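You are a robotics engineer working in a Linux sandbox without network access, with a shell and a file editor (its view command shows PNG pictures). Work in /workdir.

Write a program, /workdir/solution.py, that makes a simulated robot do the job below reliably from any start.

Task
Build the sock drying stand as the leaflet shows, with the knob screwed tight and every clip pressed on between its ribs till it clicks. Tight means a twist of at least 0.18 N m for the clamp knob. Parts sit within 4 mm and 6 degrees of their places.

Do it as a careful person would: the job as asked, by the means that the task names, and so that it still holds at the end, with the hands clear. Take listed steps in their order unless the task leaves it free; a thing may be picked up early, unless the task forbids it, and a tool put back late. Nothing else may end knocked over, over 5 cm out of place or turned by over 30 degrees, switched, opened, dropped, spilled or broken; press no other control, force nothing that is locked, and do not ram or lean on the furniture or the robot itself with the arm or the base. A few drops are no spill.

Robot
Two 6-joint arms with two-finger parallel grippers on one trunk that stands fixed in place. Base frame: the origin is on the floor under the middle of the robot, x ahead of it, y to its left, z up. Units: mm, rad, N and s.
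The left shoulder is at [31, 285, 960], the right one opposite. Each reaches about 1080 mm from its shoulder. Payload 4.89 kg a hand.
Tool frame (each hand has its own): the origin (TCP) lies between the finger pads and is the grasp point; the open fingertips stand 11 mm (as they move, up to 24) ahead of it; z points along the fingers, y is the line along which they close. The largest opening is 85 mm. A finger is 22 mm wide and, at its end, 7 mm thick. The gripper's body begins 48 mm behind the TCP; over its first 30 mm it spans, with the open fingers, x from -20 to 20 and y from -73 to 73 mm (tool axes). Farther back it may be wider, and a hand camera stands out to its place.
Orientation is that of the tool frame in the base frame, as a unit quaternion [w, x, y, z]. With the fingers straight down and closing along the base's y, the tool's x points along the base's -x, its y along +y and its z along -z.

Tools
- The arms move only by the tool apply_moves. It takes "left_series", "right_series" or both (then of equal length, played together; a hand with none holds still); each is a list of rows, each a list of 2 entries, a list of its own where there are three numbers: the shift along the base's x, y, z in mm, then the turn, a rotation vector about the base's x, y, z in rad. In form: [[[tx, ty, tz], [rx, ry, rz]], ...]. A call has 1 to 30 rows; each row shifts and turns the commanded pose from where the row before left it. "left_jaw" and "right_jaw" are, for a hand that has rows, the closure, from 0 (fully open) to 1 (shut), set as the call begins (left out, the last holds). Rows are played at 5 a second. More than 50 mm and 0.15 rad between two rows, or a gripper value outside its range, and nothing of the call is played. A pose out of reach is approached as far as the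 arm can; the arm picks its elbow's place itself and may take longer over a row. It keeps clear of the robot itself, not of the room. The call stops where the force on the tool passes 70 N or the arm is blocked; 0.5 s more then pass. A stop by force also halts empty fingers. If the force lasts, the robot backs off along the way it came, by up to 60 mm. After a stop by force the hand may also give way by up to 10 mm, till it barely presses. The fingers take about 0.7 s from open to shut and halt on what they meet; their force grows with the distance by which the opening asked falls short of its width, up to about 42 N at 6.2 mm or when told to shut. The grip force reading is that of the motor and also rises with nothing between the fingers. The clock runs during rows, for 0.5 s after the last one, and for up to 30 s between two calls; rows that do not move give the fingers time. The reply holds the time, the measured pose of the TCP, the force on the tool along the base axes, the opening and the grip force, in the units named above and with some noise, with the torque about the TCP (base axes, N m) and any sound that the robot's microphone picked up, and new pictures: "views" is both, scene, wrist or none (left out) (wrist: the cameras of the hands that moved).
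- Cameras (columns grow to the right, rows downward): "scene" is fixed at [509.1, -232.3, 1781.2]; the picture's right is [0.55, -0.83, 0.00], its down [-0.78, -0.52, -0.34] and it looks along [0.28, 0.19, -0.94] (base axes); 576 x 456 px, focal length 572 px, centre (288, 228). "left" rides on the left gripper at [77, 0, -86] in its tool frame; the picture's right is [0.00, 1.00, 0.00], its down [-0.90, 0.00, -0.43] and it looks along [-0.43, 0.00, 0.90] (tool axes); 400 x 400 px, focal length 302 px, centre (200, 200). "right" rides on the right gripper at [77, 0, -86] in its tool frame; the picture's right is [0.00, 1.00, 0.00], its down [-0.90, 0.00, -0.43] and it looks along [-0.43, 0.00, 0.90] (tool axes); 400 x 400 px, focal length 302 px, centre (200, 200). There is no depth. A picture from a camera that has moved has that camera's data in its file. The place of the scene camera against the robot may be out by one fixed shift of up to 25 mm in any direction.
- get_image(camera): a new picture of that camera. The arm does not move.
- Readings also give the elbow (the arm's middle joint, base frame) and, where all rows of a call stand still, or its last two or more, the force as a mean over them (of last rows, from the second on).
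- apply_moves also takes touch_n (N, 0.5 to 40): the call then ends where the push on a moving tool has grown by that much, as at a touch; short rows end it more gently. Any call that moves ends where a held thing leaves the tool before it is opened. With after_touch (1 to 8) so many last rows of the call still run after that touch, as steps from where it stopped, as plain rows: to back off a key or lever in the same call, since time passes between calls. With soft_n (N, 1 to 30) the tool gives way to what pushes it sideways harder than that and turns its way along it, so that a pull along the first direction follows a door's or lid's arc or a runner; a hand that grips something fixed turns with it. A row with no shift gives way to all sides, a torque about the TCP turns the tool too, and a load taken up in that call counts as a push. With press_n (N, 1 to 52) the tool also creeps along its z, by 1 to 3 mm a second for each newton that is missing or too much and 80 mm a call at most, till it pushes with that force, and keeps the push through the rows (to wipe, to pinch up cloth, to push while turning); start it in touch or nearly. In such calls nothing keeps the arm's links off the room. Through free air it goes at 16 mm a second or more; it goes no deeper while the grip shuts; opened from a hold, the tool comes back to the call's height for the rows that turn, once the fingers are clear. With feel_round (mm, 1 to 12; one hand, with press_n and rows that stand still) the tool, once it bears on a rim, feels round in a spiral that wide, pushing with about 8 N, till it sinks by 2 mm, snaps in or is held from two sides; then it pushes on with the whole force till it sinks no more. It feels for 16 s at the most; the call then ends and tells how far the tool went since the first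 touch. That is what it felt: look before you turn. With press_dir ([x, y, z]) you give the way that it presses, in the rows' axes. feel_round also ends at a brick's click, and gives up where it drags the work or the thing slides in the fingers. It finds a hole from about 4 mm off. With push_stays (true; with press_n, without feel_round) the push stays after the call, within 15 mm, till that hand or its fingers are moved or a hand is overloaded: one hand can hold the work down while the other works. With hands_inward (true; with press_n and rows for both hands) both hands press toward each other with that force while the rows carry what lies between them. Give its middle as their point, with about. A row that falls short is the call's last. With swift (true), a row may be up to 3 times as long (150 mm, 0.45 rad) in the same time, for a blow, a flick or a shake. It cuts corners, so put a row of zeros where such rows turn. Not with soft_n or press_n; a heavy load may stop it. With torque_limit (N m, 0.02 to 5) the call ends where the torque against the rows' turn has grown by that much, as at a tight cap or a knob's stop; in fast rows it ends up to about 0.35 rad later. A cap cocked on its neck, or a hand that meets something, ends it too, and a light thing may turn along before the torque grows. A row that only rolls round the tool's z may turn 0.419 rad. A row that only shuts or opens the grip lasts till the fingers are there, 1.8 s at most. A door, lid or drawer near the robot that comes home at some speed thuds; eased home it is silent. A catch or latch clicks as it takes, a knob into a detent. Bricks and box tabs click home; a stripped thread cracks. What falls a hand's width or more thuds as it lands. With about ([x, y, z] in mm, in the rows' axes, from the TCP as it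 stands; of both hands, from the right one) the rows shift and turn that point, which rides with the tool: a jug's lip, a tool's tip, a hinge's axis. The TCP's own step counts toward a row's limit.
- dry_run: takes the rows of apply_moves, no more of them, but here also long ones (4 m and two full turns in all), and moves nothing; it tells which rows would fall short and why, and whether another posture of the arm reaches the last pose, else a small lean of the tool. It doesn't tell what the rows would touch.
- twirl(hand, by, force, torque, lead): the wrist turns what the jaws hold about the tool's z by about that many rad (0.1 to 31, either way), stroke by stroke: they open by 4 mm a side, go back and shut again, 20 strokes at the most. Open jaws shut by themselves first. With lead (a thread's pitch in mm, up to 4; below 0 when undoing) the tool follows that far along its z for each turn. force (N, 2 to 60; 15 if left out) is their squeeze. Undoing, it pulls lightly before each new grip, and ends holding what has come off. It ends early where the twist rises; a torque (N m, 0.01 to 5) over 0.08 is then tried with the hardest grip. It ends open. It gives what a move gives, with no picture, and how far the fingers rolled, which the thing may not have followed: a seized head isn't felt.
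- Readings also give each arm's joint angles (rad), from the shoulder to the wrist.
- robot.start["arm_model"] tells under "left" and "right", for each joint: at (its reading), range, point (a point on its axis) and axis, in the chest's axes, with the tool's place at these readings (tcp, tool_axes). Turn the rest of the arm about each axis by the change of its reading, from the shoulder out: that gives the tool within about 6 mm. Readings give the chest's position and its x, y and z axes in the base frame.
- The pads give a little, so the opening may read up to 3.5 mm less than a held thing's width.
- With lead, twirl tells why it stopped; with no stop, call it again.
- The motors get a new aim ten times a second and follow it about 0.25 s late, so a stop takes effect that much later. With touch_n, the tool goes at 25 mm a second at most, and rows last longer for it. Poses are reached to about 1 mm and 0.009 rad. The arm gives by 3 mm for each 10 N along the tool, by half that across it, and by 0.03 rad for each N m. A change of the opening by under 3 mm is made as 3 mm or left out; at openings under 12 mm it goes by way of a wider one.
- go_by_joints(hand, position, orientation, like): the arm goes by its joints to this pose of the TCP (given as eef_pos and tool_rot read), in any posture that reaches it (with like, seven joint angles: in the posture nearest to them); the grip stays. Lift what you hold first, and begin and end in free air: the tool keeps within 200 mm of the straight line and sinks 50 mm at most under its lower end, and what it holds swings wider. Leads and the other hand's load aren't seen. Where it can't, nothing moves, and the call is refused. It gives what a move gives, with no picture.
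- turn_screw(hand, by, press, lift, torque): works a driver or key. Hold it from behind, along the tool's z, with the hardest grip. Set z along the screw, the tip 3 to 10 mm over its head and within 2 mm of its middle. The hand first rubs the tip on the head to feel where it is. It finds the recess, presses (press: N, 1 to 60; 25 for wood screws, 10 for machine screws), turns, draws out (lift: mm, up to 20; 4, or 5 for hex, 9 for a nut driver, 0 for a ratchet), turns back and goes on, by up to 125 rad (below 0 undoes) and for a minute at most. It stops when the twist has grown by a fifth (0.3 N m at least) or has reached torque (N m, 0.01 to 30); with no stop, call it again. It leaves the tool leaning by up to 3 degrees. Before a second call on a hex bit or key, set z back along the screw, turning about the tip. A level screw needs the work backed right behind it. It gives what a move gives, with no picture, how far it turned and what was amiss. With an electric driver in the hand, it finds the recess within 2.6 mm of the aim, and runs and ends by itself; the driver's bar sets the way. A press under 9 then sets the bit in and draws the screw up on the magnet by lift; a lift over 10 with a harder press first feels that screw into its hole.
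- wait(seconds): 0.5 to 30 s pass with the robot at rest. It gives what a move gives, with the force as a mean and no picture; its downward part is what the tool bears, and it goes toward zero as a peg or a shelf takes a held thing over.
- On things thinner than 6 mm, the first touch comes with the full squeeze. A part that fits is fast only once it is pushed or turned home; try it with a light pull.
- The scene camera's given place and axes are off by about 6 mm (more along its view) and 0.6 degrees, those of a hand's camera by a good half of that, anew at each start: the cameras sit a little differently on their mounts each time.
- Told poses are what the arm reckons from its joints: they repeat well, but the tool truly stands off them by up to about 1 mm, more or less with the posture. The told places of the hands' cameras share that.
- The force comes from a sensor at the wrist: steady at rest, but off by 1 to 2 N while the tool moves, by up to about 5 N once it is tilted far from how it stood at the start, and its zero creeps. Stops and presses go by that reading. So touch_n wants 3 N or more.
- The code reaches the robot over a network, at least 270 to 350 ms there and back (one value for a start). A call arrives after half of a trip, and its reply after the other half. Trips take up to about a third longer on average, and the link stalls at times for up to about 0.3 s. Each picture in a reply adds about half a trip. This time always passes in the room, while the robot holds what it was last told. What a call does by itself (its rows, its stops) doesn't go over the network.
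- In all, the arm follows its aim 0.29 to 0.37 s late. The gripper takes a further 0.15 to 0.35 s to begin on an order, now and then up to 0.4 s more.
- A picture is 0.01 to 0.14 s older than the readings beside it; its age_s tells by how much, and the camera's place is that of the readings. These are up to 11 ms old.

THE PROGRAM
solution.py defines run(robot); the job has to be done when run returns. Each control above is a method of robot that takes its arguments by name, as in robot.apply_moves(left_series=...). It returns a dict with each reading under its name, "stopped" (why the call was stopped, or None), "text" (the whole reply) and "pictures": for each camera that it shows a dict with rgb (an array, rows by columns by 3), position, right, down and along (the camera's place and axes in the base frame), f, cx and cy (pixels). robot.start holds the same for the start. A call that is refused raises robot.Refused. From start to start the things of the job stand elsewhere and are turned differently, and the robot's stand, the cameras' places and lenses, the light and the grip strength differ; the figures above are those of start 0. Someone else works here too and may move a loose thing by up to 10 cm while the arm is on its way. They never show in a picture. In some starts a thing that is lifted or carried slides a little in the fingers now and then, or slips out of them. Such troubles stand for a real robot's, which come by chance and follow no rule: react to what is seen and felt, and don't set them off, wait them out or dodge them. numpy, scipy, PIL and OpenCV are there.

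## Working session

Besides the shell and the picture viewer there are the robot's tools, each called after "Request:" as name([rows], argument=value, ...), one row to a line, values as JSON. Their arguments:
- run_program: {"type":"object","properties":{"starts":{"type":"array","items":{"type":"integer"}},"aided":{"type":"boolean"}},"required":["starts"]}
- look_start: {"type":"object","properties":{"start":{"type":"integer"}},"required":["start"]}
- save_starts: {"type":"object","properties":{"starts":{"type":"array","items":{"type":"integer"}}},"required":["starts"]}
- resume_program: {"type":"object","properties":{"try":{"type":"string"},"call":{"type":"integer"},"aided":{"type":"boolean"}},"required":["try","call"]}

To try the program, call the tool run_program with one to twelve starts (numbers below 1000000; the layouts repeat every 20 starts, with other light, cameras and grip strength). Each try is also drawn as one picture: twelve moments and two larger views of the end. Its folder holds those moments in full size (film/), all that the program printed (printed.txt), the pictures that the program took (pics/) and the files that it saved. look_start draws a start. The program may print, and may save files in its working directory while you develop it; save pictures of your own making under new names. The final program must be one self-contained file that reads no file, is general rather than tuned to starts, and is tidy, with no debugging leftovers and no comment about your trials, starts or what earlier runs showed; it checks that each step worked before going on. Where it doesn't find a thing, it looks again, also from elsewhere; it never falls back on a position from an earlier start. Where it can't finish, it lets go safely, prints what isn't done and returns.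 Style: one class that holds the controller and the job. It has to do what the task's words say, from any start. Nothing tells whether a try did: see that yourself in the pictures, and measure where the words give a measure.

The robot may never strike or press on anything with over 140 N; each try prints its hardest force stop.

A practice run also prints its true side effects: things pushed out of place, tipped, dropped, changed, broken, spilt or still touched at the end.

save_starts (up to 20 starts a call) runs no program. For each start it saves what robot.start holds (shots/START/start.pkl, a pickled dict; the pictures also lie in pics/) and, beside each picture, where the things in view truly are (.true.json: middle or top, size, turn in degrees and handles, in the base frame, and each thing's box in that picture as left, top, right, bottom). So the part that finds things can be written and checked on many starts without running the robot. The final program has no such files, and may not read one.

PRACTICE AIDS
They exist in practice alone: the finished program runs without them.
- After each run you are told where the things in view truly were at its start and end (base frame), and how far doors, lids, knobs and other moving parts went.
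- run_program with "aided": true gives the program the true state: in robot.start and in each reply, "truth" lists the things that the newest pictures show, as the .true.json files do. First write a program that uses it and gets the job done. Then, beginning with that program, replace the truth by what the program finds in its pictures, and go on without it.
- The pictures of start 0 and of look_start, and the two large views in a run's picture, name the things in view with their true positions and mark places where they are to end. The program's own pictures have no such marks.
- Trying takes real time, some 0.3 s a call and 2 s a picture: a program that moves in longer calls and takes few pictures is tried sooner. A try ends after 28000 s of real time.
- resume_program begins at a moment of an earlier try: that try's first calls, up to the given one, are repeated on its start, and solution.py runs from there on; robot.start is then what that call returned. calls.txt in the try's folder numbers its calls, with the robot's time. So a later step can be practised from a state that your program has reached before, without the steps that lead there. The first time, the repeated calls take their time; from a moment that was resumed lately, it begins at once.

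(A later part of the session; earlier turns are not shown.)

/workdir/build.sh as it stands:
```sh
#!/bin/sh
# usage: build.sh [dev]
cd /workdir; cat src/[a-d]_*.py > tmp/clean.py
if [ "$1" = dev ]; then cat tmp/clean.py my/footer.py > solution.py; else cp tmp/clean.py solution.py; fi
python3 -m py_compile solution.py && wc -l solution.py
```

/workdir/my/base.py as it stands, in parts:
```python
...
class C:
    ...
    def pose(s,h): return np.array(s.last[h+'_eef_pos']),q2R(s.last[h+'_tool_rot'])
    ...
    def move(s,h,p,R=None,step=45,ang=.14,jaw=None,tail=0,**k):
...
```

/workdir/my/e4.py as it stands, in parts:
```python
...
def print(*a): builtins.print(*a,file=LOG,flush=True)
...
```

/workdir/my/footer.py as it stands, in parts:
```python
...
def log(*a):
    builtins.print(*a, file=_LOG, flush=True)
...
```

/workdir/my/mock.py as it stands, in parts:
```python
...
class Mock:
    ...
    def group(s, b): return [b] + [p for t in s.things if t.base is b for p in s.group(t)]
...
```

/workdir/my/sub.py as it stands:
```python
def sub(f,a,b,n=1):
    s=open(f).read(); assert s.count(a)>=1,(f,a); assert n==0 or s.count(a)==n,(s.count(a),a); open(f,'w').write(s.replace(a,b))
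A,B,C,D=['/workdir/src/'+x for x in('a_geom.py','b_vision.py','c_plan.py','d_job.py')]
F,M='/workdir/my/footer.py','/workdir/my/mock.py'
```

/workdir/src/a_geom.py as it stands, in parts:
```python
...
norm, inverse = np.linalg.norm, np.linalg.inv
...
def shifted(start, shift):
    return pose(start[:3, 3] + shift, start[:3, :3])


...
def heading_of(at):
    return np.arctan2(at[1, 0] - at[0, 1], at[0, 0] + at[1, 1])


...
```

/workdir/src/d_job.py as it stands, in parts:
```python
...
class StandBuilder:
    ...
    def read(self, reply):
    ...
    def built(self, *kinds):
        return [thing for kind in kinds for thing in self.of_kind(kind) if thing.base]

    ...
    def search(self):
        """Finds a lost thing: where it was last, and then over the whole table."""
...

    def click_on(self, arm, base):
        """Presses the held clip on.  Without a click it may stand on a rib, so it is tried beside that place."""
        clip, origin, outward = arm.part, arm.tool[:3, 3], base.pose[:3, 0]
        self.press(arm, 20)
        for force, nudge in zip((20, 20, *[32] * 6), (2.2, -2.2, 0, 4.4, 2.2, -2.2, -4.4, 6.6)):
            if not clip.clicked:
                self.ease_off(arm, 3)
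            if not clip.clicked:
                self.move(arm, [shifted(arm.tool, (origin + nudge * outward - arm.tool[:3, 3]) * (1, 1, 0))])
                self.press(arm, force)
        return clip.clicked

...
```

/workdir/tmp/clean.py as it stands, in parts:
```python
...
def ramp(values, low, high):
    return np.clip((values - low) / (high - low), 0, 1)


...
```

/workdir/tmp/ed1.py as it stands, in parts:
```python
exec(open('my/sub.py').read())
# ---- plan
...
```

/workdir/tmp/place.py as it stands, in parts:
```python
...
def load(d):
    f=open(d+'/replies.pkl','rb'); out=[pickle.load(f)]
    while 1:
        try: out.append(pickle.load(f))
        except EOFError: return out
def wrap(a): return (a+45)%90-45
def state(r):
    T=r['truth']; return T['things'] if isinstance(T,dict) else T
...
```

```bash
cd /workdir && export OPENBLAS_NUM_THREADS=1 && cat my/footer.py | head -120; python tmp/pl3.py 023 024 2>&1 | head -30
```

```text
# ============================== development logger (not part of the final program)
import builtins, pickle, time, traceback, sys
import os
_LOG = None
TMAX = 2600
DROP = 0.0 if 'Mock' in globals() else 0.0
RESUME = None
import random
def log(*a):
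    builtins.print(*a, file=_LOG, flush=True)
def _pz(at):
    return f"{at[:3,3].round(1).tolist()} hd{np.degrees(heading_of(at)):.1f} up{at[2,:3].round(2).tolist()}"
class _Wrap:
    def __init__(s, robot):
        s.r, s.start, s.Refused, s.n, s.replies, s.t = robot, robot.start, robot.Refused, 0, [], 0
        s.cpu = time.process_time(); s.pics = 0; s.truth = None; s.drops = 0; s.dice = random.Random(os.getcwd() + str(robot.start['left_eef_pos']))
    def __getattr__(s, name):
        def call(**k):
            cpu = time.process_time() - s.cpu
            if s.t > TMAX or os.path.exists('/workdir/STOP'): raise KeyboardInterrupt('dev stop')
            h = 'left' if 'left_series' in k else 'right'
            held = s.job.arms[h == 'right'].part
            rows = k.get(h + '_series', ())
            if (held and held.kind != 'foot' and len(rows) > 9 and not k.keys() & {'touch_n', 'press_n', 'torque_limit'}
                    and s.drops < 7 and s.dice.random() < DROP * (1.5 if held.kind not in CLIPS else 1)):
                cut = s.dice.randrange(3, len(rows) - 3); s.drops += 1
                s.r.apply_moves(**{h + '_series': rows[:cut]})
                s.r.apply_moves(**{h + '_series': rows[cut:cut + 3], h + '_jaw': max(0.0, 1 - (s.job.arms[h == 'right'].opening + 12) / 85)})
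                k = {h + '_series': [[[0, 0, 0], [0, 0, 0]]], h + '_jaw': 1.0}; log('** dropped on purpose')
            r = getattr(s.r, name)(**k); s.n += 1
            opts = {a: (round(b, 2) if isinstance(b, float) else b) for a, b in k.items() if 'series' not in a and b != 'none'}
            extra = [l for l in r['text'].split('\n') if l and not l.startswith(('left_', 'right_', 'chest', 'time_s', 'stopped'))]
            log(f"    #{s.n} t{r['time_s']:.1f} cpu{cpu:.1f} {h[0]} n{len(k.get(h+'_series',()))} {opts} p{r[h+'_eef_pos']} F{r[h+'_contact_force']} Tz{r[h+'_wrist_torque'][2]} o{r[h+'_opening']} g{r[h+'_grasp_force']} {(r['stopped'] or '')[:90]} {' | '.join(e[:160] for e in extra)}")
            s.t = r['time_s']
            keep = dict(r); keep['args'] = k; keep['n'] = s.n
            keep['pictures'] = {c: {**p, 'rgb': cv2.imencode('.png', np.asarray(p['rgb'], np.uint8))[1]} for c, p in (r.get('pictures') or {}).items()}
            if r.get('pictures'):
                s.truth = r.get('truth')
                keep['belief'] = [(t.kind, t.pose.copy(), bool(t.base)) for t in s.job.things]
                keep['mounts'] = {a.name: a.mount for a in s.job.arms}
            pickle.dump(keep, s.file); s.file.flush()
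            s.cpu = time.process_time()
            return r
        return call
    def versus(s, thing):
        T = s.truth
        T = T['things'] if isinstance(T, dict) else T
        name = dict(hub='hub', arm='stand arm').get(thing.kind, thing.kind)
        mid = middle_of(thing) if thing.kind != 'arm' else placed(thing.pose, (62, 0, -1.5))
        c = [t for t in T or [] if name in t['name']]
        if not c: return ''
        t = min(c, key=lambda t: norm(mid - t['centre']))
        return f"err{(mid - t['centre']).round(1).tolist()} yaw{np.degrees(np.arctan2(thing.pose[1,0], thing.pose[0,0])):.0f}/{t['yaw']} tilt{np.degrees(np.arccos(np.clip(thing.pose[2,2],-1,1))):.0f}/{t['tilt']}"
def _fmt(x):
    if isinstance(x, Record):
        if hasattr(x, 'kind'): return f"{x.kind}@{x.pose[:3,3].round().tolist()}"
        if hasattr(x, 'share'): return f"fit(n{x.count} s{x.share:.2f} w{x.weakest:.2f})"
        if hasattr(x, 'mirror'): return x.name
        if hasattr(x, 'hook'): return f"{_fmt(x.part)} {x.arm.name} dir{(x.part.pose@x.hook.pose)[:3,2].round(2).tolist()} shift{x.shift.round().tolist()} n{len(x.hook.points)}"
        if hasattr(x, 'meeting'):
            tool = x.part.pose @ x.grasp.pose
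            return (f"plan({_fmt(x.part)} up{x.part.pose[2,:3].round(1).tolist()} {x.arm.name} w{x.grasp.width} dir{tool[:3,2].round(2).tolist()} cost{x.cost:.1f}"
                    + (f" HANDOVER@{x.meeting[:3,3].round().tolist()}" if x.meeting is not None else '')
                    + (f" seat@{x.seat.pose[:3,3].round().tolist()})" if x.seat else f" SETDOWN@{_pz(x.spot)})"))
        return '.'
    if isinstance(x, np.ndarray): return _pz(x) if x.shape == (4, 4) else str(x.round().tolist())
    return str(x)[:40]
def _trace(name, before=True):
    inner = getattr(StandBuilder, name)
    def outer(self, *a, **k):
        if before: log(f"{name} {' '.join(_fmt(x) for x in a if not isinstance(x,(list,tuple)))}")
        r = inner(self, *a, **k)
        if not before:
            th = [x.part if hasattr(x, 'mirror') else x for x in a if isinstance(x, Record) and (hasattr(x, 'kind') or getattr(x, 'part', None))]
            log(f"  {name} {' '.join(_fmt(x) for x in th)} -> {_fmt(r)} {self.robot.versus(th[0]) if th else ''}")
        return r
    setattr(StandBuilder, name, outer)
for _n in 'survey search carry_out hand_over set_down seat_part slide_foot tighten inspect put_away let_go take rake'.split():
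    _trace(_n)
for _n in 'second_look refit see_held fit_seated restore push_home click_on stroke found_seated'.split():
    _trace(_n, False)
_fit = fit
def run(robot, folder='.'):
    global _LOG, print
    _LOG = open(folder + '/log.txt', 'w')
    w = _Wrap(robot); w.file = open(folder + '/replies.pkl', 'wb')
    pickle.dump({k: v for k, v in robot.start.items() if k != 'pictures'}, w.file)
    said = []
    def print(*a):
        if sys.exc_info()[0] not in (None, RuntimeError): log(traceback.format_exc()); a = (*a, 'BUG', traceback.format_exc()[-250:])
        log('!!', *a); said.append(f"{w.t:.0f}s " + ' '.join(map(str, a)))
    w.job = job = StandBuilder(w)
    if RESUME and 'Mock' not in globals():
        f = open(f'/workdir/runs/{RESUME[0]}/replies.pkl', 'rb'); pickle.load(f)
        while (r := pickle.load(f))['n'] < RESUME[1] or 'belief' not in r: pass
        for k, a, b in r['belief']:
            t = make_thing(k, a); t.base = b or None; job.things.append(t)
        for t in job.things:
            if t.base: t.base = min(job.of_kind(SEATS[t.kind].base), key=lambda b: distance_to(b, [middle_of(t)])[0])
        job.foot = job.of_kind('foot')[0]; job.site = job.foot.pose.copy(); job.area = np.array([630, -430.]), np.array([1070, 550.])
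        job.squared, job.tight = True, bool(job.built('knob'))
        for a in job.arms: a.mount = r['mounts'][a.name]
    try:
        job.build()
    except BaseException:
        log(traceback.format_exc()); said.append('CRASH ' + traceback.format_exc()[-300:])
    log('END', w.t, 'site', job.site is not None and _pz(job.site))
    for t in job.things: log('  ', t.kind, _pz(t.pose), bool(t.base))
    builtins.print(f"{len(said)-1} setbacks; {w.drops} drops;", said[-1], 'calls', w.n, 'cpu', round(time.process_time()))
    return job, said
arm_before aim touch click arm_after dArm dOthers Ft helderr
('l', 'b', 0) 3 [ 0.4  0.1 -0.2 -0.2 -0.8 -1.  -0.3 -1.  -0.1] [0.6 0.6 0.9 0.8 0.6 0.  0.5 0.7 0.2]
('l', 'b', 1) 1 [ 1.3  0.8  1.2  1.2  1.3  0.   0.3 -0.  -0.2] [0. 0. 0. 0. 0. 0. 0. 0. 0.]
('l', 'b', 3) 1 [ 1.3  1.7  0.9  0.9  1.3  0.   0.  -0.8  0. ] [0. 0. 0. 0. 0. 0. 0. 0. 0.]
('l', 'y', 1) 2 [ 1.1  1.4  1.3  0.3  0.  -0.5 -0.5  0.3 -0.3] [1.1 0.7 0.4 0.6 0.  0.5 0.5 0.8 0.4]
('l', 'y', 2) 1 [-2.2 -3.9 -3.8 -3.6 -2.2  0.   0.3  0.5  0.5] [0. 0. 0. 0. 0. 0. 0. 0. 0.]
('r', 'b', 0) 20 [ 0.3  0.   0.3  0.1  0.4  0.  -0.1  0.1  0. ] [1.3 0.8 0.8 0.9 0.8 0.7 0.5 0.8 0.4]
('r', 'b', 1) 22 [ 0.8  0.4  0.2  0.2  0.5 -0.2 -0.3  0.3  0.1] [1.2 1.3 1.4 1.3 1.4 0.6 0.4 0.6 1.1]
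('r', 'b', 2) 23 [ 0.5 -0.1 -0.5 -0.8 -0.  -0.4 -0.2  0.6 -0.3] [1.  1.3 1.3 1.4 1.4 0.8 0.4 1.1 0.8]
('r', 'b', 3) 22 [ 0.6  0.4  0.6  1.   0.9  0.2  0.1 -0.8 -0.1] [1.2 1.1 1.3 1.4 1.3 0.5 0.4 1.  1.1]
('r', 'y', 0) 23 [ 0.  -0.3 -0.1 -0.6 -0.3 -0.1  0.   0.2  0. ] [2.1 1.2 1.4 1.5 1.8 0.4 0.3 1.1 0.5]
('r', 'y', 1) 21 [ 0.7  0.4  0.3  0.6  1.1  0.1 -0.1 -0.2 -0. ] [2.1 1.9 2.1 2.  2.3 0.6 0.5 0.7 1. ]
('r', 'y', 2) 22 [-0.3 -0.9 -1.2 -1.9 -1.1 -0.4 -0.2  0.6 -0.3] [2.6 2.3 2.4 2.5 2.5 0.6 0.3 0.6 1.1]
('r', 'y', 3) 23 [ 0.4  0.1  0.4  1.1  1.2  0.3  0.1 -0.8 -0.2] [1.8 1.5 1.7 1.8 1.7 0.5 0.3 0.8 1. ]
aim-before 0.9117091707788155 touch-aim 0.5892802914905795 click-touch 0.5620332794995118 after-click 0.8069672911757869 after-before 1.111912442891927
[[ 1.   -0.12  0.59  0.41  0.03]
 [-0.12  1.    0.41  0.29 -0.44]
 [ 0.59  0.41  1.    0.75 -0.13]
 [ 0.41  0.29  0.75  1.   -0.07]
 [ 0.03 -0.44 -0.13 -0.07  1.  ]]
```

```bash
cd /workdir && export OPENBLAS_NUM_THREADS=1 && cat > tmp/pl4.py <<'E'
import sys,glob,re,numpy as np
runs=sys.argv[1:]; sys.argv=sys.argv[:1]
exec(open('tmp/place.py').read().split('for run in')[0])
hd=lambda at: np.arctan2(at[1,0]-at[0,1],at[0,0]+at[1,1])
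for d in [d for run in runs for d in sorted(glob.glob(f'runs/{run}_start*'))]:
    rs=load(d); L=open(d+'/log.txt').read().split('\n')
    if not any(l.startswith('tighten') for l in L): continue
    n=0; out=[]; kind=None; ft=None
    for r in rs[1:]:
        for t in state(r) if r.get('truth') else []:
            if 'foot' in t['name']: ft=wrap(t['yaw'])
    for l in L:
        if m:=re.match(r'\s+#(\d+)',l): n=int(m.group(1))
        if l.startswith('  click_on') and 'yellow' in l and 'True' in l:
            k=next(k for k in range(n,len(rs)) if 'belief' in rs[k]); B=rs[k]['belief']
            f=hd(next(a for kk,a,b in B if kk=='foot'))
            m=np.angle(np.exp(4j*(np.array([hd(a) for kk,a,b in B if kk=='arm'])-f)).sum())/4
            out.append(round(float(np.degrees(m)),1))
    print(d[5:],'foot belief %.1f'%wrap(np.degrees(f)),'true',ft,out)
E
python tmp/pl4.py 022 023 024 2>&1 | head -40
```

```text
Traceback (most recent call last):
  File "/workdir/tmp/pl4.py", line 6, in <module>
    rs=load(d); L=open(d+'/log.txt').read().split('\n')
  File "<string>", line 3, in load
FileNotFoundError: [Errno 2] No such file or directory: 'runs/022_start400/replies.pkl'
```

```bash
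cd /workdir && export OPENBLAS_NUM_THREADS=1 && python tmp/pl4.py 023 024 021 2>&1 | head -40
```

```text
023_start412 foot belief -11.2 true -14.0 [-2.6, -1.8, -2.4, -2.1]
023_start413 foot belief -12.7 true -13.0 [-0.7, -0.8, 0.2, -1.0]
023_start414 foot belief -13.2 true -14.0 [0.7, 1.1, 0.5, 0.7]
023_start415 foot belief -13.3 true -13.0 [-0.9, -0.7, -0.2, -0.3]
023_start416 foot belief -13.4 true -14.0 [-0.3, -0.3, 0.4, -0.2]
023_start417 foot belief -12.9 true -13.0 [0.7, -0.1, -0.4, 0.6]
023_start418 foot belief -13.2 true -13.0 [-0.2, -0.6, 0.1, -0.1]
023_start419 foot belief -13.1 true -13.0 [1.3, 0.7, 0.7, -0.4]
023_start420 foot belief -13.1 true -16.0 [-3.7, -3.5, -4.0, -3.4]
023_start421 foot belief -12.7 true -13.0 [0.8, -0.0, 0.4, 0.1]
023_start423 foot belief -13.0 true -13.0 [-0.1, 0.2, 0.4, 0.8]
024_start412 foot belief -16.9 true -13.0 [1.6, 1.4, 3.6, 3.2]
024_start422 foot belief -12.7 true -13.0 [1.5, 1.7, 1.3, 2.6]
024_start424 foot belief -12.9 true -13.0 [-0.4, -1.2, -0.8, 1.2]
024_start425 foot belief -12.7 true -13.0 [-0.1, -0.1, -0.2, 0.1]
024_start426 foot belief -13.1 true -13.0 [0.0, -0.3, -0.4, 0.5]
024_start427 foot belief -13.2 true -13.0 [-1.6, -2.0, -1.5, -0.4]
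024_start428 foot belief -13.2 true -17.0 [-3.2, -3.1, -3.0, -3.4]
024_start429 foot belief -12.9 true -13.0 [-0.2, 0.5, 1.5, -0.0]
024_start430 foot belief -12.9 true -13.0 [-0.4, 0.1, -0.0, -1.7]
024_start431 foot belief -12.7 true -13.0 [-1.0, -1.1, -1.0, -0.8]
024_start433 foot belief -13.3 true -13.0 [-0.1, -0.2, -0.3, -0.5]
024_start434 foot belief -13.6 true -14.0 [-0.1, 0.3, 0.4, 0.2]
021_start352 foot belief -12.9 true -14.0 [-1.3, -0.7, -1.0, -1.1]
021_start353 foot belief -12.9 true -13.0 [-1.6, -1.4, 0.5, -2.2]
021_start354 foot belief -13.5 true -13.0 [-1.4, -1.4, -1.2, -1.5]
021_start355 foot belief -12.8 true -13.0 [0.1, -0.5, -0.7, 0.3]
021_start356 foot belief -13.5 true -14.0 [-1.2, -0.4, -0.5, -0.6]
021_start357 foot belief -13.2 true -16.0 [-3.2, -2.5, -3.0, -5.0]
021_start358 foot belief -12.7 true -13.0 [-1.2, -0.4, -0.6, -1.0]
021_start359 foot belief -12.7 true -13.0 [0.2, -0.0, 0.1, -0.0]
021_start360 foot belief -13.0 true -13.0 [-0.9, -1.0, -0.7, -1.2]
021_start361 foot belief -13.0 true -13.0 [-1.5, -1.6, -1.7, -1.3]
021_start363 foot belief -13.0 true -13.0 [-0.1, -0.1, -1.2, -1.9]
021_start366 foot belief -12.9 true -13.0 [-1.2, -1.5, -1.1, -1.5]
```

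```bash
cd /workdir && export OPENBLAS_NUM_THREADS=1 && grep -n -A3 "^def ramp" src/*.py && rm -rf tmp/src_024 && cp -r src tmp/src_024 && python - <<'E'
exec(open('my/sub.py').read())
sub(D,'''        """Presses the held clip on.  Without a click it may stand on a rib, so it is tried beside that place."""
        clip, origin''','''        """Presses the held clip on.  Without a click it may stand on a rib, so it is tried beside that place."""
        if arm.part.kind == "yellow":
            self.true_up(arm, base)
        clip, origin''')
sub(D,'''    def click_on(self, arm, base):''','''    def true_up(self, arm, base):
        """Draws an arm of the stand straight in its play, by the held clip that straddles it.

        Straight is as the foot was set, unless the four arms show that the foot has turned since.
        """
        def askew(*headings):
            return np.angle(np.exp(4j * (np.array(headings) - heading_of(self.foot.pose))).sum()) / 4

        turned = askew(*[heading_of(part.pose) for part in self.built("arm")])
        x, y = (arm.part.pose - base.base.pose)[:2, 3]
        offset = np.hypot(x, y) * (askew(np.arctan2(y, x)) - turned * ramp(abs(turned), 0.02, 0.045))
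        self.move(arm, [shifted(arm.tool, -np.clip(offset, -2.5, 2.5) * base.pose[:3, 1])])

    def click_on(self, arm, base):''')
E
grep -n "foot" runs/024_start412/log.txt | cut -c1-170 | head -40
```

```text
src/b_vision.py:49:def ramp(values, low, high):
src/b_vision.py-50-    return np.clip((values - low) / (high - low), 0, 1)
src/b_vision.py-51-
src/b_vision.py-52-
11:  restore foot@[740.0, -19.0, 740.0] -> None err[0.1, 1.6, -0.0] yaw79/79.0 tilt0/0
38:slide_foot 
40:  refit foot@[740.0, -19.0, 740.0] -> fit(n261 s0.94 w0.93) err[-0.3, 2.2, -0.0] yaw79/79.0 tilt0/0
41:take right foot@[740.0, -19.0, 740.0] .
48:  refit foot@[713.0, -45.0, 740.0] -> fit(n292 s0.91 w0.88) err[0.2, 1.7, 0.0] yaw77/77.0 tilt0/0
52:  refit foot@[713.0, -47.0, 740.0] -> fit(n283 s0.94 w0.84) err[0.4, 0.1, 0.0] yaw77/77.0 tilt0/0
591:  refit foot@[714.0, -50.0, 740.0] -> fit(n212 s0.90 w0.69) err[0.6, -3.1, 0.0] yaw73/77.0 tilt0/0
642:   foot [713.6, -50.1, 740.0] hd73.1 up[0.0, 0.0, 1.0] False
```

```bash
cd /workdir && sed -n 580,600p runs/024_start412/log.txt | cut -c1-170; echo; grep -n "refit foot" runs/023_start412/log.txt | cut -c1-150; for d in runs/024_* runs/023_*; do echo -n "$(awk '/^tighten/{t=1} t&&/refit foot/{n++} END{print n+0}' $d/log.txt) "; done
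```

```text
    #272 t831.4 cpu0.0 r n28 {'touch_n': 4.5} p[788.7, -329.9, 763.8] F[-3.4, -1.7, 4.2] Tz-0.2 o39.1 g0.2  right joints allow a turn about the tool's z of: [1.047, -4.88
    #273 t833.4 cpu0.0 r n1 {'right_jaw': 1.0} p[788.7, -329.9, 763.7] F[-3.6, -1.7, 4.4] Tz-0.21 o21.1 g40.8  right joints allow a turn about the tool's z of: [1.047, -4
seat_part right . [792.0, -325.4, 836.2] hd-119.2 up[0.87, 0.0, -0.5]
    #274 t839.5 cpu0.1 r n25 {'views': 'wrist'} p[824.9, -60.0, 1052.9] F[-0.5, -2.6, -0.3] Tz0.21 o21.1 g41.2  right joints allow a turn about the tool's z of: [2.618, -
  see_held yellow@[840.0, -62.0, 988.0] -> None err[-0.5, 0.3, 1.1] yaw-8/172.0 tilt0/1
  refit pole@[711.0, -46.0, 752.0] -> fit(n208 s0.40 w0.23) err[-1.2, 1.9, 0.4] yaw-10/167.0 tilt1/0
  refit hub@[712.0, -44.0, 930.0] -> fit(n202 s0.07 w0.02) err[-1.0, 2.9, -0.1] yaw-11/-13.0 tilt1/0
  refit arm@[716.0, -24.0, 954.0] -> fit(n0 s0.00 w0.00) err[-3.6, 4.1, -0.3] yaw80/78.0 tilt1/0
  refit arm@[732.0, -48.0, 954.0] -> fit(n202 s0.07 w0.02) err[0.3, 7.5, -0.0] yaw-8/-11.0 tilt1/0
  refit arm@[708.0, -64.0, 954.0] -> fit(n0 s0.00 w0.00) err[1.7, 1.7, 1.0] yaw-100/-103.0 tilt1/0
  refit arm@[692.0, -40.0, 954.0] -> fit(n0 s0.00 w0.00) err[-1.4, 2.4, 0.8] yaw168/168.0 tilt1/0
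  refit foot@[714.0, -50.0, 740.0] -> fit(n212 s0.90 w0.69) err[0.6, -3.1, 0.0] yaw73/77.0 tilt0/0
    #275 t843.0 cpu1.5 r n4 {} p[823.7, -71.2, 1041.8] F[-0.9, -2.4, -0.3] Tz0.18 o21.1 g40.7  right joints allow a turn about the tool's z of: [2.443, -3.491]
    #276 t844.7 cpu0.0 r n4 {'touch_n': 4.5} p[823.8, -70.1, 1030.0] F[-0.2, -2.5, 0.2] Tz0.16 o21.1 g41.1  right joints allow a turn about the tool's z of: [2.443, -3.49
    #277 t850.1 cpu0.0 r n22 {'touch_n': 4.5} p[824.9, -70.7, 984.7] F[0.1, -2.8, 2.2] Tz0.18 o21.1 g40.4 stopped in row 22 (right hand): the force on the tool changed by
  push_home yellow@[840.0, -74.0, 920.0] -> True err[-0.1, -11.6, -66.9] yaw-11/172.0 tilt1/1
    #278 t852.1 cpu0.0 r n5 {'press_n': 20, 'press_dir': [0, 0, -1]} p[826.4, -71.5, 980.4] F[6.8, -4.5, 17.7] Tz0.17 o21.1 g41.1  right joints allow a turn about the too
  click_on yellow@[843.0, -75.0, 916.0] arm@[732.0, -52.0, 954.0] -> True err[2.0, -12.4, -70.9] yaw-12/172.0 tilt2/1
    #279 t855.0 cpu0.0 r n1 {'right_jaw': 0.54} p[826.0, -71.7, 982.2] F[0.0, -2.5, -0.1] Tz0.19 o39.1 g0.1  right joints allow a turn about the tool's z of: [2.443, -3.4
    #280 t857.0 cpu0.0 r n5 {'views': 'wrist'} p[793.6, -64.0, 1018.5] F[0.0, -2.8, 0.3] Tz0.19 o39.1 g0.1  right joints allow a turn about the tool's z of: [2.443, -3.49
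  refit pole@[713.0, -48.0, 752.0] -> fit(n525 s0.73 w0.61) err[-0.1, -0.9, 0.4] yaw-14/167.0 tilt0/0

46:  refit foot@[740.0, -19.0, 740.0] -> fit(n261 s0.99 w0.98) err[-0.2, 2.0, 0.0] yaw-11/79.0 tilt0/0
54:  refit foot@[714.0, -45.0, 740.0] -> fit(n290 s0.94 w0.92) err[0.1, 2.4, 0.0] yaw-13/76.0 tilt0/0
58:  refit foot@[714.0, -47.0, 740.0] -> fit(n281 s0.97 w0.88) err[0.4, -0.5, 0.0] yaw-13/76.0 tilt0/0
87:  refit foot@[714.0, -48.0, 740.0] -> fit(n46 s0.98 w0.87) err[0.1, -1.2, 0.0] yaw-11/76.0 tilt0/0
126:  refit foot@[714.0, -48.0, 740.0] -> fit(n45 s0.99 w0.93) err[-0.1, -1.3, 0.0] yaw-11/76.0 tilt0/0
1 0 0 0 0 0 0 0 0 0 0 0 0 0 0 0 0 0 0 0 0 0 0 0 
```

```bash
cd /workdir && export OPENBLAS_NUM_THREADS=1 && cat my/show.py | head -40 && python my/show.py x1.5 s412 274 280 2>&1 | tail -3
```

```text
"""show.py folder n1 n2 ... : pictures of calls with the belief of the NEXT picture-less overlay"""
exec(open('/workdir/my/dev.py').read())
def replies(d,most=10**9):
    f=open(d+'/replies.pkl','rb'); out=[]
    try:
        while len(out)<most: out.append(pickle.load(f)); out[-1]['dir']=d
    except (EOFError,pickle.UnpicklingError): pass
    return out
@functools.cache
def tint_of(d,h):
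    own=[r for r in replies(d,14)[1:] if h in (r.get('pictures') or {})][:3]
    return np.median([view_of(r,None).tint for r in own],0) if own else None
def view_of(r,d=0):
    h,p=next(iter(r['pictures'].items())); p=dict(p); p['rgb']=cv2.imdecode(p['rgb'],1)
    d=r.get('dir') if d==0 else d
    return make_view(p,tool_of(r,h),r[h+'_opening'],r['mounts'][h],d and tint_of(d,h))
def belief(r): return [make_thing(k,a) for k,a,b in r['belief']]
if __name__=='__main__' and len(sys.argv)>1:
    ims=[]; ov=True; sc=1.3
    for a in sys.argv[1:]:
        if a=='-n': ov=False
        elif a.startswith('x'): sc=float(a[1:])
        elif not a.isdigit():
            d=a if '/' in a else sorted(glob.glob(f'/workdir/runs/*_start{a[1:]}'))[-1]; R={r['n']:r for r in replies(d)[1:]}
        else:
            r=R[int(a)]; v=view_of(r); im=overlay(v,belief(r) if ov else [],sc); cv2.putText(im,d.split('/')[-1][-8:]+' #'+a,(4,14),0,.5,(0,255,0),1); ims.append(im)
    cv2.imwrite('/workdir/tmp/a.png',grid(ims,min(len(ims),max(1,int(1650/(400*sc))))))
```

View /workdir/tmp/a.png

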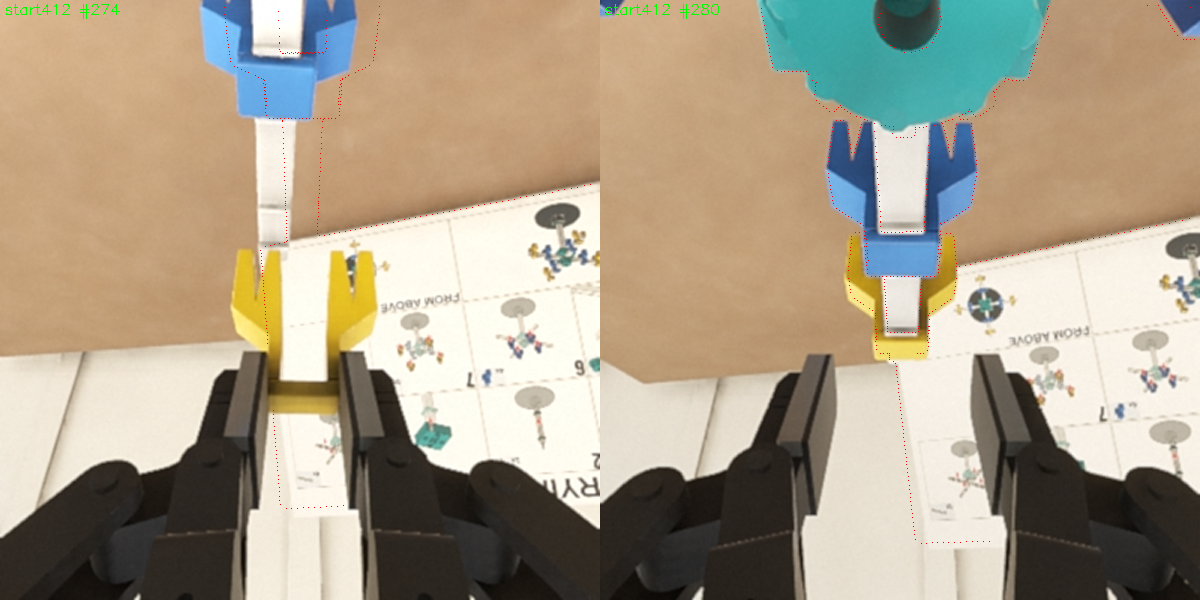

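```bash
cd /workdir && export OPENBLAS_NUM_THREADS=1 && sed -n 548,579p runs/024_start412/log.txt | cut -c1-150; sed -n 295,314p src/d_job.py
```

```text
  refit arm@[708.0, -65.0, 954.0] -> fit(n0 s0.00 w0.00) err[2.1, 1.4, 1.0] yaw-100/-103.0 tilt0/0
  refit arm@[692.0, -40.0, 954.0] -> fit(n187 s0.95 w0.84) err[-1.5, 1.6, 0.3] yaw168/168.0 tilt0/0
    #259 t779.5 cpu0.3 r n3 {} p[586.0, -19.0, 1038.5] F[0.3, 0.3, 0.5] Tz0.0 o21.1 g40.9  right joints allow a turn about the tool's z of: [5.411, -0
    #260 t781.3 cpu0.0 r n4 {'touch_n': 4.5} p[586.0, -19.0, 1026.6] F[-0.1, -0.8, -0.2] Tz0.0 o21.1 g40.4  right joints allow a turn about the tool's
    #261 t786.6 cpu0.0 r n22 {'touch_n': 4.5} p[585.3, -18.1, 979.7] F[0.0, -0.5, 2.0] Tz-0.01 o21.1 g40.3 stopped in row 22 (right hand): the force o
  push_home yellow@[586.0, -16.0, 919.0] -> True err[-5.5, -0.6, -70.9] yaw168/-15.0 tilt0/0
  click_on yellow@[586.0, -16.0, 919.0] arm@[692.0, -40.0, 954.0] -> True err[-5.5, -0.6, -70.9] yaw168/-15.0 tilt0/0
    #262 t788.2 cpu0.0 r n1 {'right_jaw': 0.54} p[585.2, -18.1, 979.7] F[0.3, -0.4, 0.5] Tz0.01 o39.1 g0.0  right joints allow a turn about the tool's
    #263 t790.2 cpu0.0 r n5 {'views': 'wrist'} p[585.4, -18.3, 1027.8] F[0.3, -0.6, 0.5] Tz-0.03 o39.1 g0.1  right joints allow a turn about the tool'
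  refit pole@[711.0, -46.0, 752.0] -> fit(n332 s0.84 w0.66) err[-1.2, 1.9, -0.6] yaw-10/167.0 tilt1/0
  refit hub@[712.0, -44.0, 930.0] -> fit(n332 s0.85 w0.67) err[-1.0, 2.9, -0.1] yaw-11/-13.0 tilt1/0
  refit arm@[716.0, -24.0, 954.0] -> fit(n0 s0.00 w0.00) err[-3.6, 4.1, -0.3] yaw80/77.0 tilt1/0
  refit arm@[732.0, -48.0, 954.0] -> fit(n0 s0.00 w0.00) err[1.3, 8.5, -1.0] yaw-8/-12.0 tilt1/0
  refit arm@[708.0, -64.0, 954.0] -> fit(n0 s0.00 w0.00) err[2.7, 1.7, 1.0] yaw-100/-103.0 tilt1/0
  refit arm@[692.0, -40.0, 954.0] -> fit(n302 s0.91 w0.81) err[-1.4, 2.4, 0.8] yaw168/167.0 tilt1/0
carry_out plan(yellow@[1010.0, -290.0, 748.0] up[-1.0, -0.0, 0.0] right w21 dir[0.23, -0.11, -0.97] cost4.6 SETDOWN@[822.6, -270.9, 748.0] hd-120.0 up
    #264 t798.4 cpu1.2 r n29 {'views': 'wrist', 'right_jaw': 0.54} p[946.3, -259.5, 838.5] F[-0.2, -1.5, 0.0] Tz0.04 o39.1 g0.0  right joints allow a 
  refit yellow@[1008.0, -292.0, 748.0] -> fit(n160 s0.90 w0.85) err[0.3, -0.4, 0.0] yaw-166/-14.0 tilt90/90
take right yellow@[1008.0, -292.0, 748.0] .
    #265 t803.0 cpu0.0 r n17 {'touch_n': 4.5} p[959.1, -270.5, 769.2] F[0.3, -1.7, 0.1] Tz0.06 o39.1 g0.0  right joints allow a turn about the tool's 
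    #266 t804.8 cpu0.0 r n1 {'right_jaw': 1.0} p[959.1, -270.7, 769.3] F[0.5, -1.7, 0.4] Tz0.07 o21.1 g40.1  right joints allow a turn about the tool'
set_down right [822.6, -270.9, 748.0] hd-120.0 up[-1.0, 0.0, 0.0] [962.3, -267.5, 840.8] hd-25.0 up[-0.26, 0.0, -0.97]
    #267 t809.0 cpu0.0 r n16 {'views': 'wrist'} p[795.6, -317.1, 840.5] F[-0.8, -0.8, 0.4] Tz-0.01 o21.1 g40.8  right joints allow a turn about the to
  see_held yellow@[823.0, -269.0, 820.0] -> None err[0.9, 2.1, 0.2] yaw112/-40.0 tilt90/90
    #268 t813.9 cpu0.1 r n18 {'touch_n': 4.5} p[795.5, -319.3, 769.0] F[-0.6, -1.0, 1.9] Tz0.02 o21.1 g40.4 stopped in row 18 (right hand): the force 
    #269 t815.5 cpu0.0 r n1 {'right_jaw': 0.54} p[795.5, -319.2, 769.0] F[-0.8, -0.6, 1.7] Tz0.01 o39.1 g0.1  right joints allow a turn about the tool
    #270 t817.7 cpu0.0 r n6 {'views': 'wrist'} p[786.4, -335.1, 838.1] F[-1.2, -1.3, 1.3] Tz-0.02 o39.1 g0.1  right joints allow a turn about the tool
  refit yellow@[822.0, -271.0, 748.0] -> fit(n161 s0.93 w0.86) err[0.5, 2.1, 0.0] yaw10/71.0 tilt90/90
carry_out plan(yellow@[822.0, -271.0, 748.0] up[-1.0, 0.0, -0.0] right w21 dir[0.42, 0.76, -0.5] cost3.5 seat@[839.0, -63.0, 919.0])
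    #271 t824.6 cpu0.2 r n28 {'views': 'wrist', 'right_jaw': 0.54} p[736.1, -424.8, 830.8] F[-2.8, -1.3, 3.2] Tz-0.15 o39.1 g0.1  right joints allow a
  refit yellow@[820.0, -273.0, 748.0] -> fit(n120 s0.98 w0.97) err[-1.8, -0.4, 0.0] yaw-67/71.0 tilt90/90
take right yellow@[820.0, -273.0, 748.0] .
    def refit(self, view, thing, spread, frame=None, starts=(), hiding=()):
        """Fits a thing, with all that it bears, to a view, and moves it there if it matches."""
        group = self.borne_by(thing)
        result = best_fit(view, group, [view.gripper, *hiding, *without(self.things, *group)], spread, frame, starts)
        if matches(result):
            self.displace(thing, result.motion)
        return result

    def see_lying(self, view, part, spread=ON_TABLE):
        """Makes sure that a part lies where it is thought to, and learns just where."""
        if not matches(self.refit(view, part, spread, starts=NUDGES)):
            self.in_vain.append(part.pose)
            self.lose(part)
            raise RuntimeError(f"the {part.kind} is not where it was")

    def shows_gone(self, view, thing):
        """Whether a view shows that a thing is not where it is thought to be."""
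        result = fit(view, [thing], [view.gripper, *without(self.things, thing)], SEEN_BEFORE)
        return result.count > 40 and result.share < 0.3
```

```bash
cd /workdir && export OPENBLAS_NUM_THREADS=1 && cat > tmp/pl5.py <<'E'
import sys,glob,re,numpy as np
runs=sys.argv[1:]; sys.argv=sys.argv[:1]
exec(open('tmp/place.py').read().split('for run in')[0])
hd=lambda at: np.arctan2(at[1,0]-at[0,1],at[0,0]+at[1,1])
allr=[]
for d in [d for run in runs for d in sorted(glob.glob(f'runs/{run}_start*'))]:
    rs=load(d); L=open(d+'/log.txt').read().split('\n')
    if not any(l.startswith('tighten') for l in L): continue
    n=0; out=[]; ft=None; T={}
    for k,r in enumerate(rs):
        for t in state(r) if r.get('truth') else []:
            if 'foot' in t['name']: ft=np.array(t['centre'])
        T[k]=ft
    for l in L:
        if m:=re.match(r'\s+#(\d+)',l): n=int(m.group(1))
        if l.startswith('  see_held') and ('blue' in l or 'yellow' in l): view=n
        if l.startswith('  push_home') and ('blue' in l or 'yellow' in l):
            r=rs[view]; h='left' if 'left_series' in r['args'] else 'right'
            k=next(k for k in range(n,len(rs)) if 'belief' in rs[k]); B=rs[k]['belief']
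            hub=next(a for kk,a,b in B if kk=='hub')[:3,3]; foot=next(a for kk,a,b in B if kk=='foot')[:3,3]
            v=np.array(r[h+'_eef_pos'])-foot; q=int(round((np.degrees(np.arctan2(v[1],v[0]))+13)/90))%4
            a=np.radians(-13+90*q); tan=np.array([-np.sin(a),np.cos(a),0])
            c=(np.array(rs[n][h+'_eef_pos'])-r[h+'_eef_pos'])@tan
            out.append(round(float(c))); allr.append((c,(hub-T[n])@tan,(foot-T[n])@tan,h=='left'))
    print(d[5:],out)
A=np.array(allr); print('corr, hub err, foot err: sd',A.std(0).round(2),'max',np.abs(A).max(0).round(1)); print(np.percentile(np.abs(A),[50,90,97],axis=0).round(1))
E
python tmp/pl5.py 023 024 021 2>&1 | head -50
```

```text
023_start412 [-1, 0, -2, 0, -2, 1, -4, -1]
023_start413 [0, -1, -1, 1, -2, -1, 0, -2]
023_start414 [1, -2, 4, 1, -1, 1, -6, 3]
023_start415 [0, -1, -2, -1, 1, -1, 3, -2]
023_start416 [1, 0, 4, 1, -1, 0, 5, -1, 0]
023_start417 [-1, 0, -1, 0, -1, -1, -1, -3]
023_start418 [2, 1, 4, 1, 1, 1, -1, 0]
023_start419 [0, 1, 0, 0, 1, 0, -2, -3]
023_start420 [0, 2, 0, 0, 2, 1, 1, 2]
023_start421 [1, 0, 0, 0, -1, -1, 2, 1]
023_start423 [1, -2, -2, 1, 0, 0, -3, 2]
024_start412 [1, -2, 1, -1, 1, -2, 3, -10]
024_start422 [1, -2, 0, 1, -3, -3, -3, 3]
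024_start424 [1, 0, 1, 1, -1, 3, 4, 3]
024_start425 [0, 0, -2, -1, 1, -1, -5, 2]
024_start426 [-1, 2, -2, 1, -2, -1, -5, 1]
024_start427 [-1, 1, 0, 0, 2, 2, 0, 3]
024_start428 [-2, 0, 1, -2, -1, -3, 3, -3]
024_start429 [0, -2, -2, -1, -2, 2, 0, -1]
024_start430 [1, -2, -3, 0, 1, -1, 0, -4]
024_start431 [1, 1, 1, 1, 0, 2, 1, -1]
024_start433 [1, 0, 1, 1, -1, 2, -2, 1]
024_start434 [2, -2, 0, -1, 0, -1, 0, 0]
021_start352 [2, -1, 0, 1, 0, 0, -2, 0]
021_start353 [0, 1, -3, 0, 1, 1, 2, -4]
021_start354 [0, 0, -4, 0, 2, 3, 0, 2]
021_start355 [1, -2, 4, 0, 1, -1, -1, 1]
021_start356 [1, -1, 1, 1, 1, 0, 1, 0]
021_start357 [-3, 0, -1, 2, 1, 2, 2, -5]
021_start358 [-2, 0, -1, 1, -1, 2, 0, -2]
021_start359 [-1, 1, -1, 0, 2, 0, -3, 1]
021_start360 [-3, 1, 1, -2, 0, -1, 3, 2]
021_start361 [-1, 1, 1, -1, -2, 0, 2, -1]
021_start363 [-1, -2, -3, -3, 4, -6, 0, -2, 0]
021_start366 [-1, 0, -3, 1, -1, 1, 1, 0]
corr, hub err, foot err: sd [1.88 1.11 0.99 0.22] max [10.4  3.3  3.2  1. ]
[[1.1 0.8 0.5 0. ]
 [3.  1.9 1.6 0. ]
 [4.1 2.5 2.7 1. ]]
```

```bash
cd /workdir && export OPENBLAS_NUM_THREADS=1 && cat > tmp/pl6.py <<'E'
import sys,glob,re,numpy as np
runs=sys.argv[1:]; sys.argv=sys.argv[:1]
exec(open('tmp/place.py').read().split('for run in')[0])
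hd=lambda at: np.arctan2(at[1,0]-at[0,1],at[0,0]+at[1,1])
ramp=lambda v,a,b: np.clip((v-a)/(b-a),0,1)
rows=[]
for d in [d for run in runs for d in sorted(glob.glob(f'runs/{run}_start*'))]:
    rs=load(d); L=open(d+'/log.txt').read().split('\n')
    if not any(l.startswith('tighten') for l in L): continue
    last={}
    for r in rs:
        for t in state(r) if r.get('truth') else []:
            if 'foot' in t['name']: last['foot']=t
        for t in state(r) if r.get('truth') else []:
            if 'yellow' in t['name'] and 940<t['centre'][2]<950:
                v=np.subtract(t['centre'],last['foot']['centre']); last[int(round((np.degrees(np.arctan2(v[1],v[0]))+13)/90))%4]=t
    ft=wrap(last['foot']['yaw']); n=0
    for l in L:
        if m:=re.match(r'\s+#(\d+)',l): n=int(m.group(1))
        if l.startswith('  push_home yellow') and 'True' in l:
            k=next(k for k in range(n,len(rs)) if 'belief' in rs[k]); B=rs[k]['belief']
            hub=next(a for kk,a,b in B if kk=='hub'); foot=next(a for kk,a,b in B if kk=='foot'); f=hd(foot)
            p=np.array(eval(re.search(r'@(\[.*?\])',l).group(1)))
            h='left' if 'left_series' in rs[n]['args'] else 'right'
            sk=lambda *H: np.angle(np.exp(4j*(np.array(H)-f)).sum())/4
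            arms=[a for kk,a,b in B if kk=='arm']; m=sk(*map(hd,arms)); nom=m*ramp(abs(m),.02,.045)
            own=min(arms,key=lambda a:np.linalg.norm(a[:2,3]-p[:2]))
            v=p-foot[:3,3]; q=int(round((np.degrees(np.arctan2(v[1],v[0]))+13)/90))%4; w=p-hub[:3,3]
            if q not in last: continue
            u=np.subtract(last[q]['centre'],last['foot']['centre']); e=128.4*np.radians(wrap(np.degrees(np.arctan2(u[1],u[0]))-ft))
            rows.append((q,e,128.4*(sk(np.arctan2(v[1],v[0]))-nom),128.4*(sk(np.arctan2(w[1],w[0]))-nom),128.4*(sk(hd(own))-nom),128.4*(sk(hd(own))-m)))
A=np.array(rows); print(len(A),'final mean sd',A[:,1].mean().round(2),A[:,1].std().round(2),'>4:',(abs(A[:,1])>4).sum())
P=dict(foot=A[:,2],hub=A[:,3],own=A[:,4],mean=A[:,5],foothub=(A[:,2]+A[:,3])/2,footown=(A[:,2]+A[:,4])/2,all3=A[:,2:5].mean(1))
for k,p in P.items():
    r=A[:,1]-np.clip(p,-2.5,2.5); print(k,'pred sd',p.std().round(2),'slope',np.polyfit(p,A[:,1],1).round(2),'resid mean sd',r.mean().round(2),r.std().round(2),'max',abs(r).max().round(1),'>3:',(abs(r)>3).sum(),[r[A[:,0]==q].mean().round(1) for q in range(4)])
E
python tmp/pl6.py 023 024 021 2>&1 | head -50
```

```text
142 final mean sd -0.83 1.93 >4: 13
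foot pred sd 2.63 slope [ 0.41 -0.4 ] resid mean sd -0.14 1.74 max 4.8 >3: 9 [np.float64(-0.4), np.float64(-0.2), np.float64(-0.3), np.float64(0.3)]
hub pred sd 1.81 slope [ 0.69 -0.17] resid mean sd -0.04 1.53 max 5.4 >3: 8 [np.float64(-0.3), np.float64(0.0), np.float64(-0.0), np.float64(0.1)]
own pred sd 1.89 slope [ 0.66 -0.43] resid mean sd -0.31 1.49 max 5.4 >3: 5 [np.float64(-0.5), np.float64(-0.3), np.float64(-0.5), np.float64(0.1)]
mean pred sd 1.55 slope [ 0.41 -0.81] resid mean sd -0.79 1.88 max 5.4 >3: 17 [np.float64(-1.1), np.float64(-0.5), np.float64(-1.0), np.float64(-0.5)]
foothub pred sd 2.12 slope [ 0.57 -0.26] resid mean sd -0.08 1.59 max 4.3 >3: 7 [np.float64(-0.4), np.float64(-0.1), np.float64(-0.1), np.float64(0.3)]
footown pred sd 2.12 slope [ 0.58 -0.35] resid mean sd -0.2 1.57 max 4.7 >3: 7 [np.float64(-0.5), np.float64(-0.3), np.float64(-0.3), np.float64(0.3)]
all3 pred sd 1.99 slope [ 0.63 -0.28] resid mean sd -0.14 1.54 max 5.0 >3: 7 [np.float64(-0.4), np.float64(-0.2), np.float64(-0.2), np.float64(0.2)]
```

```bash
cd /workdir && export OPENBLAS_NUM_THREADS=1 && python - <<'E'
exec(open('my/sub.py').read())
sub(D,'''        """Draws an arm of the stand straight in its play, by the held clip that straddles it.

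        Straight is as the foot was set, unless the four arms show that the foot has turned since.
        """
        def askew(*headings):
            return np.angle(np.exp(4j * (np.array(headings) - heading_of(self.foot.pose))).sum()) / 4

        turned = askew(*[heading_of(part.pose) for part in self.built("arm")])
        x, y = (arm.part.pose - base.base.pose)[:2, 3]
        offset = np.hypot(x, y) * (askew(np.arctan2(y, x)) - turned * ramp(abs(turned), 0.02, 0.045))
        self.move(arm, [shifted(arm.tool, -np.clip(offset, -2.5, 2.5) * base.pose[:3, 1])])
''','''        """Draws an arm of the stand toward the middle of its play, by the held clip that straddles it.

        The middle is square to the foot as that was set, unless the four arms show that it has turned since.
        """
        def askew(*parts):
            headings = np.array([heading_of(part.pose) for part in parts]) - heading_of(self.foot.pose)
            return np.angle(np.exp(4j * headings).sum()) / 4

        turned = askew(*self.built("arm"))
        angle = askew(base) - turned * ramp(abs(turned), 0.02, 0.045)
        self.move(arm, [shifted(arm.tool, np.clip(-90 * angle, -2.5, 2.5) * base.pose[:3, 1])])
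''')
E
./build.sh dev && awk 'length>120' src/*.py; cat my/all.sh; timeout 550 my/all.sh 0:1 1:2 3:1 4:2 6:1 9:1 2>&1 | cut -c1-200 | tail -12
```

```text
2164 solution.py
#!/bin/bash
# all.sh layouts... : two mock processes
export OPENBLAS_NUM_THREADS=1; cd /workdir
printf '%s\n' "$@" | xargs -P2 -n1 python3 my/mock.py 2>&1 | grep -v 'setbacks;\|^ *$' | cut -c1-${W:-420}
== 1:2: built 15/15 screw 37.8 stops 27 presses 9 sim 722s wall 36s  
== 0:1: built 15/15 screw 37.8 stops 32 presses 11 sim 892s wall 48s 833s HIT seated 
      833s force seated.
== 3:1: built 15/15 screw 37.8 stops 30 presses 38 sim 853s wall 33s  
== 4:2: built 15/15 screw 37.8 stops 19 presses 11 sim 859s wall 42s  
== 6:1: built 15/15 screw 37.8 stops 30 presses 35 sim 881s wall 35s  
== 9:1: built 15/15 screw 37.8 stops 25 presses 8 sim 929s wall 40s 803s HIT seated 
      803s force seated.
```

```bash
cd /workdir && grep -n "seated" my/mock.py | cut -c1-220; ls -dt tmp/mock* my/mock* tmp/m_* 2>/dev/null | head -8; grep -n "folder\|run(" my/mock.py | head
```

```text
91:            if S: return 'seated' if S[2][2, 3] < s.floor(a.part.kind, S[2]) - .3 else None
162:        if stopped == 'force seated': s.probes += 1
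my/mock.py
181:        job, said = run(M, d)
```

```bash
cd /workdir && sed -n 60,100p my/mock.py | cut -c1-220; sed -n 176,182p my/mock.py | cut -c1-200
```

```text
                ways = RESTS[part.kind]; w = np.array([1 if x.usual else .15 for x in ways]); at = pose(rotation=s.rng.uniform(0, 7) * Z) @ ways[s.rng.choice(len(ways), p=w / w.sum())].poses[0]
            else:
                at = shifted(at, (0, 0, TABLE - placed(at, part.shape.corners)[:, 2].min())) if part.kind != 'arm' or at[2, 2] < .995 else pose(rotation=heading_of(at) * Z) @ RESTS['arm'][2].poses[0]
            a = s.rng.uniform(0, 7); r = radius * s.rng.uniform(.5, 1) + k / 3
            at = shifted(at, (centre + r * np.array([np.cos(a), np.sin(a), 0]) - placed(at, part.shape.middle)) * (1, 1, 0))
            pts = placed(at, part_points(part.kind))
            if pts[:, 0].min() > 620 and min(apart(pts.mean(0), x.base) for x in s.arms) < 1040 and min(distance_to(t, pts).min() for t in without(s.things, part)) > 4: part.pose = at; return
    def seat_for(s, part, at, tol):
        if part.kind not in SEATS: return None
        W = SEATS[part.kind]
        for b in s.things:
            if b.kind == W.base and (b.base or b.kind == 'foot'):
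                for pl in W.poses:
                    g = b.pose @ pl; rel = inverse(g) @ at
                    if part.kind == 'hub' and rel[2, 2] < -.9: continue
                    ang = norm(turn_between(np.eye(4), rel)[:2]) if part.kind == 'knob' else norm(turn_between(np.eye(4), rel))
                    if apart(rel[:3, 3], 0) < tol and ang < .08 and -12 < rel[2, 3] < W.entry + 10: return b, g, rel
    def floor(s, kind, rel):
        off = rel[:3, 3] + s.err; W = SEATS[kind]
        if kind in CLIPS: return W.rim if abs(off[1]) > 2.3 else 3 if abs(off[0]) < 1.25 else 5
        if kind == 'hub' and abs(off[:2]).max() > 4.5: return W.entry
        return 0 if abs(off[:2]).max() < dict(pole=.6, hub=.6, knob=.7, arm=1.7)[kind] else W.rim
    def hits(s, a, tool, joints):
        o = without(s.arms, a)[0]; sp = body(a, joints, a.opening); nh = len(hand_spheres(85))
        for t in s.things:
            if t is not a.part and clearance(sp, [t], None, 0)[0] < -1.5: return f'hand-{t.kind}'
        if clearance(sp * (1, 1, 1, .9), [])[0] < -.5: return 'hand-table'
        if clearance(sp, [], body(o, o.joints, o.opening)[0])[0] < -2: return 'hand-hand'
        if a.part and a.part is not o.part:
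            at = tool @ a.rel; pts = placed(at, part_points(a.part.kind)); S = s.seat_for(a.part, at, 9)
            if pts[:, 2].min() < TABLE - 1: return 'part-table'
            if S: return 'seated' if S[2][2, 3] < s.floor(a.part.kind, S[2]) - .3 else None
            for t in s.things:
                if t is not a.part and distance_to(t, pts).min() < -1: return f'{a.part.kind}-{t.kind}'
    def jaw(s, a, want):
        s.t += .7 * abs(want - a.opening) / 85 + .3
        if want > a.opening:
            part, a.part, a.opening = a.part, None, want
            if part and not any(x.part is part for x in s.arms) and not part.base:
                S = s.seat_for(part, part.pose, 9)
                if S and s.floor(part.kind, S[2]) < 6 and (part.kind not in ('blue', 'yellow') or a.clicked): part.base, part.pose = S[0], S[1]
if __name__ == '__main__':
    for arg in sys.argv[1:]:
        lay, seed = (list(map(int, arg.split(':'))) + [0])[:2]
        d = f'/workdir/tmp/m{lay}_{seed}'; os.makedirs(d, exist_ok=True)
        M = Mock(lay, seed, float(os.environ.get('P', 0))); t0 = time.time()
        job, said = run(M, d)
        n = sum(bool(t.base) for t in M.things)
```

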